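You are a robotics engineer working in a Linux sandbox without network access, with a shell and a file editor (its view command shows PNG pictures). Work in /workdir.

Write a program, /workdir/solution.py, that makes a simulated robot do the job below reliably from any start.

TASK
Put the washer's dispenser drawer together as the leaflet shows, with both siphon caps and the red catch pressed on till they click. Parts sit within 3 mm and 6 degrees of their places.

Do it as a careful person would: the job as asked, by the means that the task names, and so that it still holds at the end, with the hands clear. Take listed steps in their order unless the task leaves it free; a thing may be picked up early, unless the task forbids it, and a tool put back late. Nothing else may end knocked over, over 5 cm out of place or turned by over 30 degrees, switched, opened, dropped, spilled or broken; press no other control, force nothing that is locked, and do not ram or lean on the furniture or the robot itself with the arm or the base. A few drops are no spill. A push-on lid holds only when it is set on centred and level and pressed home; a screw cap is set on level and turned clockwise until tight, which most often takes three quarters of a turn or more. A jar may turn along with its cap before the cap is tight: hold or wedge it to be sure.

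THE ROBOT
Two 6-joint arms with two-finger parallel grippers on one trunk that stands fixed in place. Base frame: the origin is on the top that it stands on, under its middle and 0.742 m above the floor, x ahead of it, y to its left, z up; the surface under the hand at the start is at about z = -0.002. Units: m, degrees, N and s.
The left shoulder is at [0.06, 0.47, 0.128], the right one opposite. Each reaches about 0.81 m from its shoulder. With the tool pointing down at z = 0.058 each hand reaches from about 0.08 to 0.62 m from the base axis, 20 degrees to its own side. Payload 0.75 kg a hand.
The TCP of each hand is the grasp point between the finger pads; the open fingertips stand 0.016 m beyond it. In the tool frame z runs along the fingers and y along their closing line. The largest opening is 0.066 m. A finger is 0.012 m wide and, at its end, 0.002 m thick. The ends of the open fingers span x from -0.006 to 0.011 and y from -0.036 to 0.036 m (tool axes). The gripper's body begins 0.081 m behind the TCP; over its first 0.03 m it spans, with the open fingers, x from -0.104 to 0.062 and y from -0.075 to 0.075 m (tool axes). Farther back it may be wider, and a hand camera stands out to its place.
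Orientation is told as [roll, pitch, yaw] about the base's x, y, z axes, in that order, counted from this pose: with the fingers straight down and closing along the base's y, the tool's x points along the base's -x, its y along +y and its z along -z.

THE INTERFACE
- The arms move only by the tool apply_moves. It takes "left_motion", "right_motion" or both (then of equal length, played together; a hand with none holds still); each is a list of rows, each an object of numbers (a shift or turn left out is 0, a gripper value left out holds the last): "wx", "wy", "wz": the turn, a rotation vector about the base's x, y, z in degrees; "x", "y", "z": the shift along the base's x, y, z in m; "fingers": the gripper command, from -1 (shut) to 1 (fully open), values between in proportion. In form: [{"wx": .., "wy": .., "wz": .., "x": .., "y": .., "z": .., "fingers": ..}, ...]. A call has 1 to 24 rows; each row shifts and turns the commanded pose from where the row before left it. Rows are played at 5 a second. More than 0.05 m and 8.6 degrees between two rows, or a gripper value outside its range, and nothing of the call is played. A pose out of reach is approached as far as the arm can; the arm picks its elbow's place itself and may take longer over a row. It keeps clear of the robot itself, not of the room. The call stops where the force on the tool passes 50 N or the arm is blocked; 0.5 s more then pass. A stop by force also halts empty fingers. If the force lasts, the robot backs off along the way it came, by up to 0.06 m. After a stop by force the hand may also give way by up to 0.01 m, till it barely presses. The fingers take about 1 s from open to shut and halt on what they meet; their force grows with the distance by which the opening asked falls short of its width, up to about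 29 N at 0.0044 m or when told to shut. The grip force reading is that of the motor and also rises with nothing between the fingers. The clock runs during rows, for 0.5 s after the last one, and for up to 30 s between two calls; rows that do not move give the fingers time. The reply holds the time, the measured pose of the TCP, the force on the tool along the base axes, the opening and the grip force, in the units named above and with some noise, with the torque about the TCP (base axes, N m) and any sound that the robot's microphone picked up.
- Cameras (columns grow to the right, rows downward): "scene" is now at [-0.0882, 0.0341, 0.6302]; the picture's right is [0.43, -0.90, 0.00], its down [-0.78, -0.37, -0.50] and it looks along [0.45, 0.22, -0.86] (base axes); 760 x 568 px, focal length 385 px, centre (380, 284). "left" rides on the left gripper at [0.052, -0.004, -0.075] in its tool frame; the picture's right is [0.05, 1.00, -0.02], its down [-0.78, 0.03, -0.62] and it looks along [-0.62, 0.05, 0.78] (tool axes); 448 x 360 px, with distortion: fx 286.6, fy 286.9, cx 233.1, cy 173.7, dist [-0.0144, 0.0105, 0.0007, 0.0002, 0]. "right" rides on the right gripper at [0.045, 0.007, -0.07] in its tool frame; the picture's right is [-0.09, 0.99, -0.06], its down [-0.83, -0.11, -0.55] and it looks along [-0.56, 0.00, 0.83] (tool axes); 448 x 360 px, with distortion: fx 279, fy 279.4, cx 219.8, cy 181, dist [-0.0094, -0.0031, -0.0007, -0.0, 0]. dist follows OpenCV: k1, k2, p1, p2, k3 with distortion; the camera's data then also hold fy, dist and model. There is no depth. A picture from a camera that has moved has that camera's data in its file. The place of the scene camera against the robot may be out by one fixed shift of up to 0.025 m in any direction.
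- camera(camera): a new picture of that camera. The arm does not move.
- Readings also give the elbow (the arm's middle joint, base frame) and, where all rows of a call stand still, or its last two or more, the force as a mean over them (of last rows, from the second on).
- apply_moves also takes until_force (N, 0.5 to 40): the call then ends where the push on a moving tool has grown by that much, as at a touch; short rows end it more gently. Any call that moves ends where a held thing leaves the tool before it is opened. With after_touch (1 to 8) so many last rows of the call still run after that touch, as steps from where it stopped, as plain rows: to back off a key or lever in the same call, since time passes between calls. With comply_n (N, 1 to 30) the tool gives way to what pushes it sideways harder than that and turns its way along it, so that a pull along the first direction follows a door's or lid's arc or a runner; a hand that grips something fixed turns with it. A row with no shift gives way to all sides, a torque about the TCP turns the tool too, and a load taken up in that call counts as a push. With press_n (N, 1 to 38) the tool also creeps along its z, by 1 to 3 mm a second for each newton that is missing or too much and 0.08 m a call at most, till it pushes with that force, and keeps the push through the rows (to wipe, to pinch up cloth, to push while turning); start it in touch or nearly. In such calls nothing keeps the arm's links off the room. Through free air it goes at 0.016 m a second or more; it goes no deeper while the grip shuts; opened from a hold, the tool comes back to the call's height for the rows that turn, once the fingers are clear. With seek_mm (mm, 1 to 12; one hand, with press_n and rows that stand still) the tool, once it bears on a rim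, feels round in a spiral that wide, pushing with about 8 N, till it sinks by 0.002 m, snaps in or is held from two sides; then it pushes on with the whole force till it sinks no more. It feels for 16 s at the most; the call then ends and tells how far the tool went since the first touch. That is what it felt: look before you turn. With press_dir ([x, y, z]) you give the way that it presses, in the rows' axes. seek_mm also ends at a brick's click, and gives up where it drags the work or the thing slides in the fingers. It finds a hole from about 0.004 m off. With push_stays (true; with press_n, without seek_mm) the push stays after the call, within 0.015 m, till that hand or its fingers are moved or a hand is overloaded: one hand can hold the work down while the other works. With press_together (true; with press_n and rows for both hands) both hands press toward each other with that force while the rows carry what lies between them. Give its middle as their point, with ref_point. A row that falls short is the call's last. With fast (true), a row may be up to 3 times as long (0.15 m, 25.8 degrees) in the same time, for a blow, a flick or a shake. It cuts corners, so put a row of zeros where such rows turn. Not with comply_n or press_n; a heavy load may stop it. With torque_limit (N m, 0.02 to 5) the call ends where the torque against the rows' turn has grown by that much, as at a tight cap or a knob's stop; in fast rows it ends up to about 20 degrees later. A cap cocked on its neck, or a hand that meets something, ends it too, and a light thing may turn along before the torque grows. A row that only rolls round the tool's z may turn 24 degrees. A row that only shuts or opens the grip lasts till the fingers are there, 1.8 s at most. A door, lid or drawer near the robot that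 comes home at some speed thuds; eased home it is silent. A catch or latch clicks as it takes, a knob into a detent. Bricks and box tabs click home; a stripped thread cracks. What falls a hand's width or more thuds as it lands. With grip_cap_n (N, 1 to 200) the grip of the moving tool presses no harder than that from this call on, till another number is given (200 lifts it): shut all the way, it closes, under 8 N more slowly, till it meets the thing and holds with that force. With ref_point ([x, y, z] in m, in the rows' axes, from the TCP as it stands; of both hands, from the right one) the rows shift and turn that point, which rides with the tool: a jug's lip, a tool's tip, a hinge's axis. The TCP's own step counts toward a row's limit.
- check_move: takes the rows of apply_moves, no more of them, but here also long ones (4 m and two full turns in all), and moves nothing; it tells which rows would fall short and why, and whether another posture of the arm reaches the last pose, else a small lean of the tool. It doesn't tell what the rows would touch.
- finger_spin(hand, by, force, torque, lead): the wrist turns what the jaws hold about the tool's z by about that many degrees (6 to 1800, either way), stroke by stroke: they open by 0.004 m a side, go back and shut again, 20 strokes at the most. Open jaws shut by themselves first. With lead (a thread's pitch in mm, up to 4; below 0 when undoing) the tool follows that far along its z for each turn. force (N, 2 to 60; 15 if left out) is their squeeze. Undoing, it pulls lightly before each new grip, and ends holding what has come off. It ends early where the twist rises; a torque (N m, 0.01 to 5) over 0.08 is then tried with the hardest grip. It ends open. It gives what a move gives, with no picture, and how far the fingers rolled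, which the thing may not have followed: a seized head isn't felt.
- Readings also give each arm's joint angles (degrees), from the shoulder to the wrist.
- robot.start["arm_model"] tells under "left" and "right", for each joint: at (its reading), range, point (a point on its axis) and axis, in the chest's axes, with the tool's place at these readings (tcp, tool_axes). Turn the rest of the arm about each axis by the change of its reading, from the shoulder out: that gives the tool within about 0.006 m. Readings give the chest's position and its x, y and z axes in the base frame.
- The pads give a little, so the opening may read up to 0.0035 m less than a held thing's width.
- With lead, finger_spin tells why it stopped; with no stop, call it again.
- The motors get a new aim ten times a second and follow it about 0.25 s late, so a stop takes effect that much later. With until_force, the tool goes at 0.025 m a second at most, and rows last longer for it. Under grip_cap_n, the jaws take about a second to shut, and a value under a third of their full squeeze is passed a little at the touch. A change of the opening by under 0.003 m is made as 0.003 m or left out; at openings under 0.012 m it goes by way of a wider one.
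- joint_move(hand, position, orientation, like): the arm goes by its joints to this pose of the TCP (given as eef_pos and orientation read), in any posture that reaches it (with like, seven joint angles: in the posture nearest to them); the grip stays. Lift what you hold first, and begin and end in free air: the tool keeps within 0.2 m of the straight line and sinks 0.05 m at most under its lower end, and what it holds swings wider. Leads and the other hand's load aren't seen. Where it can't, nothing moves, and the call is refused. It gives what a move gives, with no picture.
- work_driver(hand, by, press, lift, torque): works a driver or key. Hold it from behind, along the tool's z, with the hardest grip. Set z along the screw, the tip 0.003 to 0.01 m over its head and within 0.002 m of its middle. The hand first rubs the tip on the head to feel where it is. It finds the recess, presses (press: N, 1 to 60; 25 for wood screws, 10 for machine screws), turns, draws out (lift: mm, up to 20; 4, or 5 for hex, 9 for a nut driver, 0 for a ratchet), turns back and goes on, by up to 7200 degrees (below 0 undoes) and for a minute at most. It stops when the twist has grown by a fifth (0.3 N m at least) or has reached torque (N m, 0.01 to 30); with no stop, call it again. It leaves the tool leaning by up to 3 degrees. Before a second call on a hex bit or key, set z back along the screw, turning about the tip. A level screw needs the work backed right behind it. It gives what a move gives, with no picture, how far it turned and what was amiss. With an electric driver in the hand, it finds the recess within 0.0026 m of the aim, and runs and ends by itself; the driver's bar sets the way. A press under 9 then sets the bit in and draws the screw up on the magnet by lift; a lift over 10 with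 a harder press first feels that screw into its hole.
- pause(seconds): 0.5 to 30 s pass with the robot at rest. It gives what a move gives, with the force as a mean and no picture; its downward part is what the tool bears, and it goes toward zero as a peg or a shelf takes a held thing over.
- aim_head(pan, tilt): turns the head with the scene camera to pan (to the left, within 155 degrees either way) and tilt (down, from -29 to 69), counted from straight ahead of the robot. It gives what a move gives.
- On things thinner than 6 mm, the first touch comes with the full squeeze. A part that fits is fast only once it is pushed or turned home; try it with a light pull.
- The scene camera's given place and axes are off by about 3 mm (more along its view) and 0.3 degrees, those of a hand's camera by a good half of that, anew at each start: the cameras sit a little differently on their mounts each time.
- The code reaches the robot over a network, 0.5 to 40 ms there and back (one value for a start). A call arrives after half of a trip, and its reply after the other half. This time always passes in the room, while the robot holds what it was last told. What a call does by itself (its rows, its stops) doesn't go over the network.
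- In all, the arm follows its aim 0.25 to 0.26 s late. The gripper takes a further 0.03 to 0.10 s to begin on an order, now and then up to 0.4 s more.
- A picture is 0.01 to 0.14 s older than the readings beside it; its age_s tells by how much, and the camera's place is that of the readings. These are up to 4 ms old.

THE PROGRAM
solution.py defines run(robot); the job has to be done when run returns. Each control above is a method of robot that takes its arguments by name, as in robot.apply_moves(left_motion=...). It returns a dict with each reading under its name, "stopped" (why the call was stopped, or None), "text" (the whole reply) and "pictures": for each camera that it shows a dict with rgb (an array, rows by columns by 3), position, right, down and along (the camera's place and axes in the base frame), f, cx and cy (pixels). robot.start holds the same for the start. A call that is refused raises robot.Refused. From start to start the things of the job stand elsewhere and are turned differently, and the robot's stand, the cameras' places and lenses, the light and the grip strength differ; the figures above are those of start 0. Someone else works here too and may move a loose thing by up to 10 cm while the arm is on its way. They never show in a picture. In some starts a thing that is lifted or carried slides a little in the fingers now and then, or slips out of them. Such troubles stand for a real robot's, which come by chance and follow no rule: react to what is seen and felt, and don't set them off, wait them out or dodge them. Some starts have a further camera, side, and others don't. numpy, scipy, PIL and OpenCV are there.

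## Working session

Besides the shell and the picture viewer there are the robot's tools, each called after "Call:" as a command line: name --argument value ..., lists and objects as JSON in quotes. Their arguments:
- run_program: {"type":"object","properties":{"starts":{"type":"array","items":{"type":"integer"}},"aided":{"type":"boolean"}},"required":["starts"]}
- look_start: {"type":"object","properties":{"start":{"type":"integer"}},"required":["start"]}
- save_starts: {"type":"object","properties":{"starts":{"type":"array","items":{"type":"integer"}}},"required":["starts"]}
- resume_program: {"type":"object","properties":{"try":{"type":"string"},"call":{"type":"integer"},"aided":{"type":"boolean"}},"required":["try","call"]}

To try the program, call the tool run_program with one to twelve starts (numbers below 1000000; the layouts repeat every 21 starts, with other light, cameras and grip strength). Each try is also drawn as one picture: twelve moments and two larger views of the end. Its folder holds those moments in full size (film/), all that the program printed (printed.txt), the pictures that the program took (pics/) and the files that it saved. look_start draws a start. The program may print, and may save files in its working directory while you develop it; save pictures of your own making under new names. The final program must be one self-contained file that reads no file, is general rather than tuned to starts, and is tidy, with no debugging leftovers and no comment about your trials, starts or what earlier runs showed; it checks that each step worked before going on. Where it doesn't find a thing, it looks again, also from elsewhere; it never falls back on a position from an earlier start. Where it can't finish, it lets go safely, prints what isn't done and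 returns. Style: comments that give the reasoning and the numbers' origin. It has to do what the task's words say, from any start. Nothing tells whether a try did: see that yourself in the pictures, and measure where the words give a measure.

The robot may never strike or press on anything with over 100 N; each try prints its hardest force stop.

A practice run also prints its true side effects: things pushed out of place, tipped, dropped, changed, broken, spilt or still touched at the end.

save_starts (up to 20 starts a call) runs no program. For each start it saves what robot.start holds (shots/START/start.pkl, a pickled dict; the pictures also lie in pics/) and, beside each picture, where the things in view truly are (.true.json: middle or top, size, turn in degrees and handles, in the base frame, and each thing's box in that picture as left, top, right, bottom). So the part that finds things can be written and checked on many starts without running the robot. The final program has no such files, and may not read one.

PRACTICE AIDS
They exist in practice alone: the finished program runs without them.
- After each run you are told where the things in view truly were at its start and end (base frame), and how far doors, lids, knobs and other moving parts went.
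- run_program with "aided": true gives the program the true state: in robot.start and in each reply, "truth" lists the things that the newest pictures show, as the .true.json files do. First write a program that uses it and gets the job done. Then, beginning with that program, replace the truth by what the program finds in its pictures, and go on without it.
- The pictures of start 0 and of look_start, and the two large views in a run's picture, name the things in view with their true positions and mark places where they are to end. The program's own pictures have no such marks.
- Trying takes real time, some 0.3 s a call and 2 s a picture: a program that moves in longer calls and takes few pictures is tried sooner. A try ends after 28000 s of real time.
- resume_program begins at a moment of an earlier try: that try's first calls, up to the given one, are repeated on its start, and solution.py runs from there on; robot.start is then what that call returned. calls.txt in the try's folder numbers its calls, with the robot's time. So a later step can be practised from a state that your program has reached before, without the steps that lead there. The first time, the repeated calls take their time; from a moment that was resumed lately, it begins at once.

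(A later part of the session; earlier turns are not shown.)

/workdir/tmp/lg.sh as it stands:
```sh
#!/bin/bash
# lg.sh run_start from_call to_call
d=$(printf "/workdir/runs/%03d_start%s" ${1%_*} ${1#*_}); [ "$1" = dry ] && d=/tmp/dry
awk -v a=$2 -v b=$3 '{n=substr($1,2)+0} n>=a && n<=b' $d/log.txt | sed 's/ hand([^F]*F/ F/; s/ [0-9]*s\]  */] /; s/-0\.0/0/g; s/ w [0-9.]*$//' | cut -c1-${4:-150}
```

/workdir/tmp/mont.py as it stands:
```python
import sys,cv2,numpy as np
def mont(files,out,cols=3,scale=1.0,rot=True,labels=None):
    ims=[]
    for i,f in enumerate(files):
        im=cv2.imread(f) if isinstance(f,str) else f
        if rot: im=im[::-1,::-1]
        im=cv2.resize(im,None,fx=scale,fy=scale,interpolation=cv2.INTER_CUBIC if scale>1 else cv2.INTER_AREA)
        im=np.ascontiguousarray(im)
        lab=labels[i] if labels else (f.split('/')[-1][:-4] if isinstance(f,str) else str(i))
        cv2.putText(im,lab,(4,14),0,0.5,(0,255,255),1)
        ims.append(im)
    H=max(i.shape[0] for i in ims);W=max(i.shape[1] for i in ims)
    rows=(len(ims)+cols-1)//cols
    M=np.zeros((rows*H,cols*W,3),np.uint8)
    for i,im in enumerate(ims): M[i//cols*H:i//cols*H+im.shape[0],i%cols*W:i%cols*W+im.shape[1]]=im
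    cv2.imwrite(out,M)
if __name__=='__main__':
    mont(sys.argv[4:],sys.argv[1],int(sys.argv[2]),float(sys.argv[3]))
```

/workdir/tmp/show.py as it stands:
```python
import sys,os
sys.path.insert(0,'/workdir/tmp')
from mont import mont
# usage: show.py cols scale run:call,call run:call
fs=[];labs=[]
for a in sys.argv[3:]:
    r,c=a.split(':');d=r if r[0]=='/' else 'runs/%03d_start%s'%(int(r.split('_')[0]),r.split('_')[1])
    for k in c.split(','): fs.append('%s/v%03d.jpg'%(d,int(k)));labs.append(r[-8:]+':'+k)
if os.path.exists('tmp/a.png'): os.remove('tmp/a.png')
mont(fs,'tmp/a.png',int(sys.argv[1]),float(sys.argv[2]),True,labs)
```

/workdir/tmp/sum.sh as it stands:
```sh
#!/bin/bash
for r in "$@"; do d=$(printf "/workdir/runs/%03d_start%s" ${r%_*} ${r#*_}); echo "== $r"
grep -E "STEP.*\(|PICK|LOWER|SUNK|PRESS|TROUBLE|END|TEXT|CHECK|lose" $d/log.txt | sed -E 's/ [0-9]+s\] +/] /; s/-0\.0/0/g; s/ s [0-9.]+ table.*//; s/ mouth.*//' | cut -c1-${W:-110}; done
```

Call:
run_program --starts '[0,7]' --aided true

```text
start 0: the program ran to its end; ended at 761 s after 648 calls; force stops 0; side effects: none; picture: runs/012_start0/film.png
truly, at the start (base frame, m): dispenser drawer middle [0.152, 0.225, 0.026], turned 25.0 degrees; softener insert middle [0.35, 0.165, 0.021], turned -172.0 degrees; bleach insert middle [0.355, 0.329, 0.021], turned 147.0 degrees; liquid gate middle [0.249, -0.031, 0.031], turned 117.0 degrees; fascia panel middle [0.299, -0.131, 0.033], turned -179.0 degrees; softener siphon cap middle [0.297, 0.489, 0.009], turned -176.0 degrees; bleach siphon cap middle [0.208, 0.5, 0.009], turned 54.0 degrees; release catch middle [0.158, -0.06, 0.007], turned -137.0 degrees; descaler sachets box middle [0.55, 0.7, 0.06], turned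 159.0 degrees; dispenser drawer leaflet middle [0.542, 0.132, 0.125], turned -95.0 degrees
truly, at the end (base frame, m): dispenser drawer middle [0.152, 0.228, 0.026], turned 25.0 degrees; softener insert middle [0.202, 0.204, 0.025], turned 25.0 degrees; bleach insert middle [0.17, 0.27, 0.025], turned -155.0 degrees; liquid gate middle [0.117, 0.237, 0.028], turned 25.0 degrees; fascia panel middle [0.196, 0.137, 0.036], turned 25.0 degrees; softener siphon cap middle [0.202, 0.204, 0.038], turned 25.0 degrees; bleach siphon cap middle [0.17, 0.27, 0.038], turned -132.0 degrees; release catch middle [0.151, 0.311, 0.04], turned -155.0 degrees; descaler sachets box middle [0.55, 0.7, 0.06], turned 159.0 degrees

start 7: the program ran to its end; ended at 665 s after 567 calls; force stops 0; side effects: none; picture: runs/012_start7/film.png
truly, at the start (base frame, m): dispenser drawer middle [0.189, 0.167, 0.019], turned -100.0 degrees; softener insert middle [0.258, -0.004, 0.014], turned -61.0 degrees; bleach insert middle [0.245, 0.363, 0.014], turned 3.0 degrees; liquid gate middle [0.374, -0.067, 0.023], turned 82.0 degrees; fascia panel middle [0.388, 0.08, 0.026], turned -9.0 degrees; softener siphon cap middle [0.449, 0.368, 0.001], turned -3.0 degrees; bleach siphon cap middle [0.42, 0.24, 0.001], turned 124.0 degrees; release catch middle [0.116, 0.053, -0.001], turned 20.0 degrees; slotted block middle [0.374, -0.067, 0.0], turned -98.0 degrees; dispenser drawer leaflet middle [0.647, 0.118, 0.118], turned -88.0 degrees; descaler sachets box middle [0.611, 0.653, 0.073], turned -105.0 degrees
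truly, at the end (base frame, m): dispenser drawer middle [0.194, 0.159, 0.019], turned -100.0 degrees; softener insert middle [0.146, 0.131, 0.018], turned 80.0 degrees; bleach insert middle [0.219, 0.118, 0.018], turned -100.0 degrees; liquid gate middle [0.223, 0.183, 0.021], turned -99.0 degrees; fascia panel middle [0.092, 0.176, 0.029], turned -100.0 degrees; softener siphon cap middle [0.146, 0.131, 0.03], turned -10.0 degrees; bleach siphon cap middle [0.219, 0.118, 0.03], turned 6.0 degrees; release catch middle [0.265, 0.111, 0.033], turned 81.0 degrees; descaler sachets box middle [0.611, 0.653, 0.073], turned -105.0 degrees
Trying again: the grip on the bleach cap missed
```

```bash
cd /workdir && tmp/sum.sh 12_0 12_7
```

```text
== 12_0
[38] PICK gate left lean 0 at (250.1 -29.7 27.9) lead 0.0
[51] LOWER gate to (114.5 235.8 -1.1)
[78] SUNK True (0 -0.6 0.8)
[82] STEP gate (-0.1 0 2.7)(0.4 -0.7 -179.9)
[82] PICK gate left lean 0 at (114.2 236.5 28.2) lead 0.0
[95] LOWER gate to (114.2 236.6 -0.7)
[117] SUNK True (0.5 -1.3 1.1)
[121] STEP gate (-0.3 -0.5 2.7)(0.5 0.9 179.8)
[125] PICK catch left lean -90 at (157.9 -59.0 5.1) lead 1.6
[138] LOWER catch to (420.0 481.1 5.2)
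[146] SUNK True (0.9 0.3 -0.3)
[150] PICK catch left lean 35 at (420.8 470.1 5.0) lead 1.6
[165] LOWER catch to (148.6 311.1 26.7)
[181] TEXT None ['heard: snap']
[181] SUNK True (-0.1 0.4 -0.4)
[185] STEP catch (0.1 0.1 0.0)(0.6 0.5 -179.8)
[197] lose bleach insert
[201] PICK bleach insert left lean 0 at (416.5 399.8 19.3) lead 0.0
[213] LOWER bleach insert to (167.4 270.4 -1.0)
[239] SUNK True (0.6 -0.6 2.4)
[243] STEP bleach insert (0.1 -0.8 1.9)(-0.2 -0.1 -180.0)
[245] PICK softener insert left lean 0 at (349.3 167.2 18.9) lead 0.0
[258] LOWER softener insert to (198.8 204.7 -1.2)
[287] SUNK True (0.6 -0.5 1.9)
[291] STEP softener insert (0.4 -0.6 2.0)(-0.1 0.0 180.0)
[295] PICK bleach cap left lean 0 at (204.4 501.7 7.2) lead 3.0
[309] LOWER bleach cap to (348.0 226.8 5.2)
[317] SUNK True (1.4 -1.5 2.6)
[321] PICK bleach cap left lean 40 at (348.4 252.4 9.6) lead 3.0
[335] LOWER bleach cap to (168.7 269.9 6.1)
[357] SUNK True (0.7 -0.5 4.0)
[369] STEP bleach cap (0.2 0.3 4.5)(0.1 -0.2 -0.4)
[369] PRESS bleach cap
[386] TEXT None ['heard: snap']
[390] STEP bleach cap (-0.3 -0.2 4.1)(0.2 0.1 -0.6)
[393] PICK softener cap left lean -45 at (294.1 491.5 7.3) lead 3.9
[405] LOWER softener cap to (200.2 204.1 5.6)
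[427] SUNK True (0.7 -0.8 4.2)
[437] STEP softener cap (-1.4 0.5 4.8)(0.2 0.3 0.0)
[437] PRESS softener cap
[454] TEXT None ['heard: snap']
[458] STEP softener cap (-0.8 0.7 5.1)(0.0 0.3 -0.1)
[462] PICK fascia right lean 34 at (299.9 -130.3 30.8) lead 3.3
[474] LOWER fascia to (194.4 137.1 0.5)
[499] SUNK False (0.9 1.8 52.8)
[521] SUNK False (0.3 -0.6 50.2)
[550] SUNK True (1.2 2.3 -1.6)
[554] STEP fascia (0.8 1.0 -1.6)(0.0 0.6 0.1)
[557] END cpu 42
== 12_7
[39] PICK gate left lean 34 at (374.4 -70.5 22.1) lead 0.0
[52] LOWER gate to (220.8 189.5 -7.2)
[76] SUNK True (0.2 0 1.5)
[80] STEP gate (0 0.2 1.5)(-0.1 0.3 0.5)
[96] PICK catch left lean -110 at (117.8 51.5 -0.7) lead 0.9
[108] LOWER catch to (414.3 460.2 -0.6)
[114] SUNK True (1.5 0 1.3)
[118] PICK catch left lean 35 at (421.9 470.0 0.8) lead 3.0
[132] LOWER catch to (261.8 116.7 20.8)
[159] TEXT None ['heard: snap']
[159] SUNK True (1.8 -2.2 0.3)
[163] STEP catch (1.1 1.2 0.6)(1.6 2.0 -179.8)
[167] PICK bleach insert left lean 0 at (249.1 360.9 13.9) lead 0.0
[180] LOWER bleach insert to (217.8 123.8 -6.9)
[203] SUNK True (0.4 -1.3 2.0)
[207] STEP bleach insert (0.8 0.6 1.7)(0 -0.2 0)
[210] PICK softener insert left lean 0 at (259.7 -6.1 13.6) lead 0.0
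[223] LOWER softener insert to (144.9 136.5 -7.0)
[251] SUNK True (0 -1.4 2.4)
[255] STEP softener insert (0.9 -0.1 2.1)(-0.2 -0.3 -0.4)
[258] PICK bleach cap left lean -90 at (423.8 236.6 1.1) lead 4.4
[270] TROUBLE the grip on the bleach cap missed
[274] PICK bleach cap left lean -90 at (423.8 236.9 1.2) lead 4.4
[286] LOWER bleach cap to (406.1 445.9 -0.6)
[292] SUNK True (0.8 0.3 1.6)
[296] PICK bleach cap left lean 40 at (420.9 470.1 2.9) lead 4.4
[310] LOWER bleach cap to (217.3 120.9 -0.3)
[331] SUNK True (-0.3 -0.6 3.4)
[342] STEP bleach cap (1.0 0.3 3.5)(-0.9 -0.7 105.9)
[342] PRESS bleach cap
[359] TEXT None ['heard: snap']
[363] STEP bleach cap (0.7 -1.0 3.3)(-1.3 0.4 106.2)
[366] PICK softener cap left lean 40 at (454.0 364.1 1.3) lead 3.3
[379] LOWER softener cap to (146.1 133.7 -0.3)
[403] SUNK True (-0.6 -1.1 4.0)
[408] TEXT None ['heard: snap']
[413] STEP softener cap (1.2 0.5 2.7)(-0.3 -1.6 90.4)
[417] PICK fascia left lean 0 at (389.8 76.2 25.8) lead 3.9
[429] LOWER fascia to (94.0 176.6 -4.8)
[441] SUNK False (0.7 -2.8 54.4)
[473] SUNK True (0.9 -1.8 -0.3)
[477] STEP fascia (1.0 0.2 -0.4)(0.3 -0.4 -0.1)
[479] END cpu 34
```

View /workdir/runs/012_start0/film.png

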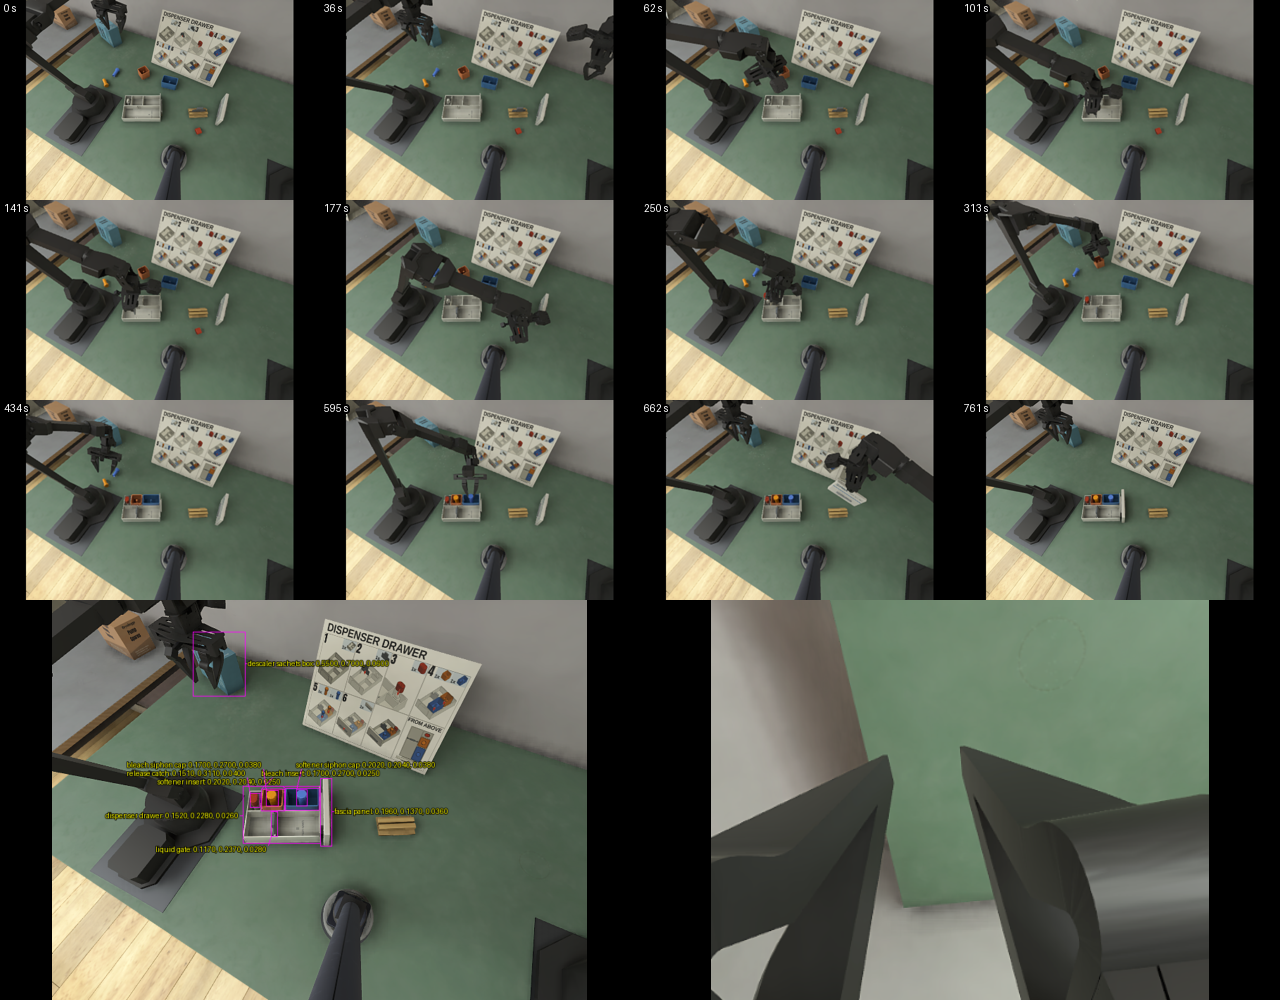

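```bash
cd /workdir && ls runs/012_start7 | grep -v "^v[0-9]"; awk '{n=substr($1,2)+0} n>=261 && n<=270' runs/012_start7/log.txt | cut -c1-130; awk '{n=substr($1,2)+0} n>=282 && n<=286' runs/012_start7/log.txt | cut -c1-130; tmp/lg.sh 12_7 329 341 100; tmp/lg.sh 12_7 350 360 100;  tmp/lg.sh 12_7 430 475 120
```

```text
calls.txt
film
film.png
log.txt
pics
printed.txt
rec.pkl
solution.py
[261 391s]   look l fascia 0.88/71/1 bC 0.91/303/1 
[262 393s]      (-0.3 0.4 -24.3)(-0.2 0.2 0.0) F (0.8 -0.8 3.4) w 34.9
[263 393s]   look l fascia 0.82/51/1 bC 0.90/349/1 
[264 395s]      (-0.3 0.5 -16.1)(-0.1 0.4 0.0) F (1.0 -0.7 2.5) w 34.9
[265 396s]      (0.5 0.8 -9.0)(-0.2 0.3 0.0) F (1.1 -0.7 3.4) w 34.9
[266 397s]      (0.4 -0.2 -4.3)(0.1 0.2 -0.1) F (1.3 -0.5 2.0) w 34.9
[267 398s]      (0.6 0.1 0.8)(0.2 0.4 -0.1) F (-0.5 0.4 2.8) w 34.9
[268 400s]      (-0.6 0.6 1.2)(-0.0 -0.0 -0.1) F (2.7 -1.4 4.2) w 21.6
[269 401s]      (-0.5 0.5 1.3)(-0.0 -0.0 -0.1) F (2.6 -1.1 2.5) w 34.7
[270 402s]      (0.1 0.5 -39.2)(-0.1 -0.0 -0.3) F (-0.9 0.5 -5.3) w 34.7
[270 402s] TROUBLE the grip on the bleach cap missed
[270 402s] STEP bleach cap 
[270 402s] INSPECT bleach cap 4.4
[282 418s]      (0.1 0.5 -4.3)(-0.2 -0.0 -0.3) F (0.1 0.3 2.3) w 34.7
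[283 419s]      (-0.9 0.1 -1.3)(0.1 -0.2 -0.4) F (1.4 -0.3 3.3) w 34.7
[284 420s]      (-0.7 -0.0 -0.9)(0.1 -0.2 -0.1) F (2.0 -1.0 3.6) w 18.4
[285 422s]      in hand (-0.7 0.0 -0.9)(0.0 -0.2 0.0) F (-0.1 -1.3 -4.4) w 18.4
[286 422s]   look l bC 0.92/273/1 
[286 422s] LOWER bleach cap to (406.1 445.9 -0.6) mouth 0.0
[329] (-0.3 0.0 6.7)(0 0.1 -0.1) F (-0.3 -1.0 1.8)
[330] (0.3 -0.7 4.5)(-0.1 -0.1 0.0) F (1.2 -1.7 3.1)
[331] (-0.3 -0.5 3.4)(-0.1 0.1 0.3) F (2.3 -0.5 9.3)
[331] SUNK True (-0.3 -0.6 3.4)
[332] (-0.3 -0.7 3.4)(-0.2 0.1 0.3) F (-1.2 2.5 7.1)
[333] (-0.3 -0.8 3.4)(-0.2 0.1 0.3) F (0.0 -0.7 9.0)
[334] (-0.2 -0.8 3.3)(-0.2 0.1 0.3) F (1.5 -1.2 10.6)
[335] (-0.2 -0.8 3.2)(-0.2 0.1 0.4) F (2.1 -0.8 14.9)
[336] (-0.2 -0.9 3.1)(-0.2 0.1 0.4) F (1.7 -0.6 18.8)
[337] (0.0 -0.9 2.9)(-0.2 0.0 0.4) F (2.5 -1.5 23.4)
[338] (-0.1 -1.2 3.2)(-0.4 0.2 0.8) F (3.1 -1.7 8.2)
[350] (-0.1 0.3 3.3) F (0.9 -0.6 2.7)
[351] (0.2 0.4 3.1) F (1.7 -1.3 6.6)
[352] (0.4 0.3 3.1) F (0.6 -0.3 7.3)
[353] (0.5 0.4 3.0) F (1.1 -1.5 10.6)
[354] (0.5 0.3 2.9) F (0.9 -0.1 12.4)
[355] (0.5 0.3 2.9) F (-0.4 2.3 16.1)
[356] (0.5 0.3 2.9) F (-0.3 0.5 20.5)
[357] (0.5 0.3 2.8) F (-0.8 3.4 22.6)
[358] (0.5 0.4 2.9) F (0.1 0.8 28.1)
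[359] TEXT None ['heard: snap']
[359] (0.1 0.4 1.9) F (0.0 1.0 32.4)
[360] (0.4 0.3 1.9) F (-0.1 0.7 9.1)
[431] (-1.4 0.5 77.7)(0.3 0.3 -0.2) F (0.0 -0.8 3.2)
[432] look l fascia 0.89/330/0 drawer 0.73/557/2 sI 0.78/239/0 bI 0.88/319/1 gate 0.62/169/1 sC 0.72/117/4 bC 0.67/101/1
[433] (0.1 0.7 63.4)(0.2 0.2 -0.1) F (1.4 -1.2 3.1)
[434] look l fascia 0.90/331/0 drawer 0.72/522/2 sI 0.76/227/0 bI 0.85/294/0 gate 0.62/135/0 sC 0.69/97/2 bC 0.67/107/1 
[435] (-0.4 0.7 62.0)(-0.2 0.1 -0.2) F (0.5 -3.4 1.7)
[436] (-0.1 0.9 58.7)(0.1 0.2 -0.2) F (0.4 -0.9 2.4)
[437] (-0.1 -0.3 55.6)(0.0 -0.1 0.2) F (1.1 -6.4 0.0)
[438] (0.0 -0.2 55.2)(0.0 0.0 0.2) F (-0.5 2.1 0.6)
[438] sink
[439] (1.1 0.7 54.6)(0.1 -0.3 0.1) F (0.3 0.4 8.5)
[440] look l fascia 0.90/332/0 drawer 0.69/455/1 sI 0.81/247/0 bI 0.85/246/1 gate 0.68/118/0 sC 0.68/93/1 bC 0.67/115/0 
[441] (2.5 1.2 54.4)(0.1 -0.6 0.2) F (-0.8 0.1 16.7)
[441] SUNK False (0.7 -2.8 54.4)
[442] (2.4 1.3 73.1)(0.2 -0.5 0.1) F (-0.1 -0.1 -4.7)
[443] look l fascia 0.88/326/0 drawer 0.71/519/1 sI 0.76/244/0 bI 0.88/328/0 gate 0.58/156/1 sC 0.72/120/0 bC 0.69/108/1
[444] (0.0 -0.5 63.4)(0.1 -0.2 -0.2) F (-0.2 -0.1 3.7)
[445] look l fascia 0.89/328/0 drawer 0.69/501/1 sI 0.77/240/0 bI 0.84/277/0 gate 0.65/131/0 sC 0.69/95/1 bC 0.68/109/0 
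[446] (-1.0 -0.1 61.2)(-0.1 0.2 0.1) F (-0.2 -0.4 2.6)
[447] (0.5 -0.2 60.5)(0.0 -0.1 0.0) F (0.8 -0.4 3.1)
[448] (0.4 0.4 58.7)(0.2 -0.1 -0.2) F (-0.6 -1.3 3.2)
[449] (0.3 0.8 54.9)(0.1 -0.1 0) F (-0.1 0.4 3.7)
[450] (0.4 0.6 54.9)(0 -0.1 0.1) F (0.5 -5.9 -1.2)
[451] (-0.5 0.7 58.4)(0.1 0.2 0.1) F (-0.1 -0.2 -4.8)
[452] (-0.3 0.7 57.1)(0.1 0 0.2) F (-0.2 -0.1 1.0)
[453] (0 0.4 55.6)(0.0 -0.1 0.2) F (0.1 -0.9 2.9)
[453] sink
[454] (-0.6 0.1 52.4)(0 -0.1 -0.4) F (0.2 -1.0 2.4)
[455] (-1.0 0.4 49.9)(0.2 0.2 0.1) F (0.2 -1.2 2.5)
[456] (-0.9 0.5 46.4)(0.2 0.1 0.1) F (-1.2 -1.5 2.6)
[457] look l fascia 0.91/336/0 drawer 0.70/467/1 sI 0.81/244/1 bI 0.83/225/0 gate 0.68/116/1 sC 0.64/78/1 bC 0.64/94/1 
[458] (-0.5 0.3 43.2)(0.1 0.1 0.1) F (-0.1 -1.5 3.7)
[459] (-0.3 0.2 39.8)(0.1 0 0.0) F (0.1 -1.2 3.3)
[460] (-0.7 0.1 37.5)(0.1 0 0.0) F (-0.1 -0.8 2.6)
[461] (-0.8 0.1 34.5)(0.1 0.1 0.0) F (0.7 -1.6 2.7)
[462] (-0.9 0.0 32.1)(0.1 0.1 0.0) F (0.2 -1.3 2.9)
[463] (-1.0 -0.2 28.5)(0.0 0 0.1) F (0.0 -1.5 3.4)
[464] (-0.6 0.1 26.0)(0.0 0.1 0) F (-0.7 -0.7 2.8)
[465] (-0.6 0.1 22.6)(0.0 0 0.0) F (-0.1 -1.3 3.5)
[466] (-0.1 0.2 18.7)(0.0 0.1 0.0) F (1.1 -0.3 3.0)
[467] (-0.4 -0.1 15.8)(0.0 0.1 0.0) F (-0.1 -1.2 2.1)
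[468] (0.2 0.4 12.8)(0.0 0.1 0.0) F (0.3 -0.8 3.1)
[469] (0.2 -0.1 9.5)(0 0 0.1) F (0.4 -1.5 2.1)
[470] (-0.4 1.3 6.9)(0.2 0.1 0.1) F (-0.5 -0.6 2.8)
[471] (-0.9 0.7 4.0)(0.2 0 -0.1) F (0.2 0.0 2.7)
[472] (-0.5 0.8 0.6)(0.1 0.2 -0.1) F (0.2 0.3 2.7)
[473] (1.6 1.2 -0.3)(0.1 -0.4 -0.1) F (0.1 -0.3 9.6)
[473] SUNK True (0.9 -1.8 -0.3)
```

```bash
cd /workdir && export OMP_NUM_THREADS=1 OPENBLAS_NUM_THREADS=1 && python tmp/show.py 3 0.5 12_7:263,434,457,57,313,185; tmp/lg.sh 12_7 52 60 60 | grep look;  tmp/lg.sh 12_7 311 316 60 | grep look; tmp/lg.sh 12_7 181 188 60 | grep look; tmp/lg.sh 12_0 476 525 90
```

```text
[52] look l gate 0.89/110/0 fascia 0.88/148/0 block 0.90/293
[55] look l gate 0.95/117/0 drawer 0.90/1068/2 bI 0.97/179/1
[57] look l gate 0.95/117/0 drawer 0.91/1036/1 bI 0.96/135/0
[314] look l drawer 0.75/979/2 sI 0.89/529/1 bI 0.91/135/2 c
[316] look l drawer 0.78/1028/0 sI 0.90/595/0 bI 0.95/210/0 
[184] look l bI 0.84/676/0 drawer 0.88/678/5 fascia 0.86/248
[186] look l bI 0.83/677/0 drawer 0.83/637/1 fascia 0.86/241
[477] (-1.2 0.9 75.1)(-0.2 -0.4 0.3) F (-0.5 -4.9 0.2)
[478] look r fascia 0.78/374/7 drawer 0.76/119/2 sI 0.87/309/1 bI 0.90/190/1 block 0.78/13
[479] (0.9 1.3 61.1)(0.1 -0.4 -0.1) F (-0.6 -14.6 -3.8)
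[480] look r fascia 0.78/370/1 drawer 0.80/170/1 sI 0.88/448/2 bI 0.88/155/1 block 0.75/19
[481] (-0.9 0.3 55.2)(-0.4 0.1 0.2) F (1.1 18.4 0.5)
[482] (-0.6 -0.3 53.4)(-0.2 -0.1 -0.1) F (2.0 18.2 0.4)
[483] (1.2 1.3 55.2)(0.2 -0.2 0.4) F (-0.2 7.5 -3.7)
[484] (-0.2 -1.7 51.3)(-0.6 0.2 0.0) F (-0.8 -9.6 -2.7)
[485] (0.2 -0.8 55.8)(-0.2 0.0 -0.1) F (0.2 2.0 -5.2)
[486] (-0.5 -0.9 52.0)(-0.3 0.2 0.1) F (2.1 16.3 -0.2)
[487] (1.2 1.3 56.9)(0.4 -0.2 -0.1) F (-0.6 -5.2 -5.5)
[488] (0 -0.1 57.7)(0.0 0.0 0.1) F (-1.2 -6.2 -2.1)
[489] (0.3 -0.9 49.0)(-0.2 0.1 0.0) F (0.9 11.2 -0.4)
[490] (1.3 0.7 58.1)(0.1 -0.2 -0.1) F (-0.7 -13.6 -5.2)
[491] (0.7 -0.2 56.0)(0.0 -0.1 -0.2) F (0.6 18.1 0.6)
[492] (0.5 -0.2 53.4)(0.0 0 -0.1) F (2.3 18.3 0.9)
[493] (1.0 -0.1 58.9)(-0.2 -0.1 0.1) F (0.3 -1.5 -0.4)
[494] (-0.3 -1.6 55.4)(-0.3 0.0 0.0) F (1.9 18.4 0.8)
[495] (1.3 1.6 54.2)(0.3 -0.2 -0.1) F (0.2 5.3 1.1)
[496] (0.4 -0.6 55.3)(0.0 0.0 -0.3) F (0.0 5.3 -4.7)
[496] sink
[497] (0.6 0.0 51.1)(0.1 -0.1 0.1) F (1.5 19.4 0.5)
[498] (1.1 1.4 52.9)(0.3 -0.2 0.0) F (0.0 -14.4 -2.3)
[499] (1.6 1.4 52.8)(0.5 -0.4 0.0) F (0.4 16.4 3.9)
[499] SUNK False (0.9 1.8 52.8)
[500] (0.9 1.6 70.5)(0.5 -0.4 0.2) F (-1.8 -14.2 -4.7)
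[501] look r fascia 0.78/369/1 drawer 0.79/165/1 sI 0.86/389/1 bI 0.88/194/0 block 0.77/20
[502] (-0.5 0.6 58.8)(0.0 0.1 0) F (0.2 4.3 2.3)
[503] look r fascia 0.78/359/0 drawer 0.77/162/1 sI 0.87/469/1 bI 0.90/146/1 block 0.75/20
[504] (-0.2 -0.6 56.3)(0 0.2 0.0) F (1.5 18.3 0.5)
[505] (-0.2 -1.5 54.4)(-0.3 0.1 0) F (0.0 0.8 0.7)
[506] (0.5 0.1 54.9)(0 0 -0.1) F (-0.9 -1.7 -0.6)
[507] (0.4 -0.5 60.0)(0 0.1 -0.1) F (0.8 5.0 -3.3)
[508] (0.7 -0.2 56.4)(0.1 0 -0.1) F (2.2 17.8 0.1)
[509] (-0.5 1.3 53.7)(0.1 0 0.1) F (1.1 14.1 0.2)
[510] (-0.2 2.3 61.4)(0.3 -0.1 0.2) F (0.4 0.6 -3.5)
[511] (1.7 -0.8 55.9)(-0.1 -0.2 0) F (1.4 18.2 0.6)
[512] (-0.6 0.7 55.5)(0 -0.1 -0.1) F (0.1 6.0 -1.6)
[513] (0.9 -0.2 55.1)(0.1 0 -0.2) F (0.7 10.6 0.2)
[514] (-0.1 -0.7 56.0)(-0.1 0.1 0) F (-0.1 1.3 -3.9)
[515] (-0.9 0 48.2)(-0.1 0.3 0.1) F (1.1 13.4 0.1)
[516] (1.0 0.9 60.5)(0.2 -0.2 0) F (-0.7 -14.2 -5.8)
[517] (-0.9 -0.2 51.2)(-0.1 0.3 0.2) F (0.5 16.1 1.0)
[518] (-0.5 0.2 55.0)(0.1 0.2 0) F (-1.1 -8.4 -4.0)
[518] sink
[519] (-0.1 -0.3 51.8)(0.1 0.1 -0.1) F (2.4 18.0 0.1)
[520] (0.0 -0.4 50.2)(0 0 -0.2) F (-0.6 -0.1 -0.1)
[521] (0 -0.5 50.2)(0 0 -0.2) F (0.0 -5.7 -3.0)
[521] SUNK False (0.3 -0.6 50.2)
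[522] (0.5 -1.0 71.2)(0.1 -0.3 -0.3) F (-0.8 1.9 0.0)
[523] look r fascia 0.77/366/0 drawer 0.79/159/0 sI 0.86/413/2 bI 0.88/176/0 block 0.79/23
[524] (-0.1 -1.5 60.6)(-0.3 0.3 -0.1) F (-1.1 -11.9 -3.0)
[525] look r fascia 0.78/360/0 drawer 0.75/157/1 sI 0.88/473/1 bI 0.90/149/1 block 0.77/21[ WARN:0@0.027] global loadsave.cpp:275 findDecoder imread_('runs/012_start7/v313.jpg'): can't open/read file: check file path/integrity
Traceback (most recent call last):
  File "/workdir/tmp/show.py", line 10, in <module>
    mont(fs,'tmp/a.png',int(sys.argv[1]),float(sys.argv[2]),True,labs)
    ~~~~^^^^^^^^^^^^^^^^^^^^^^^^^^^^^^^^^^^^^^^^^^^^^^^^^^^^^^^^^^^^^^
  File "/workdir/tmp/mont.py", line 6, in mont
    if rot: im=im[::-1,::-1]
               ~~^^^^^^^^^^^
TypeError: 'NoneType' object is not subscriptable
```

View /workdir/tmp/a.png

```text
The path /workdir/tmp/a.png does not exist. Please provide a valid path.
```

```bash
cd /workdir && export OMP_NUM_THREADS=1 OPENBLAS_NUM_THREADS=1 && python tmp/show.py 3 0.55 12_7:263,434,457,57,316,186
```

```text
(no output)
```

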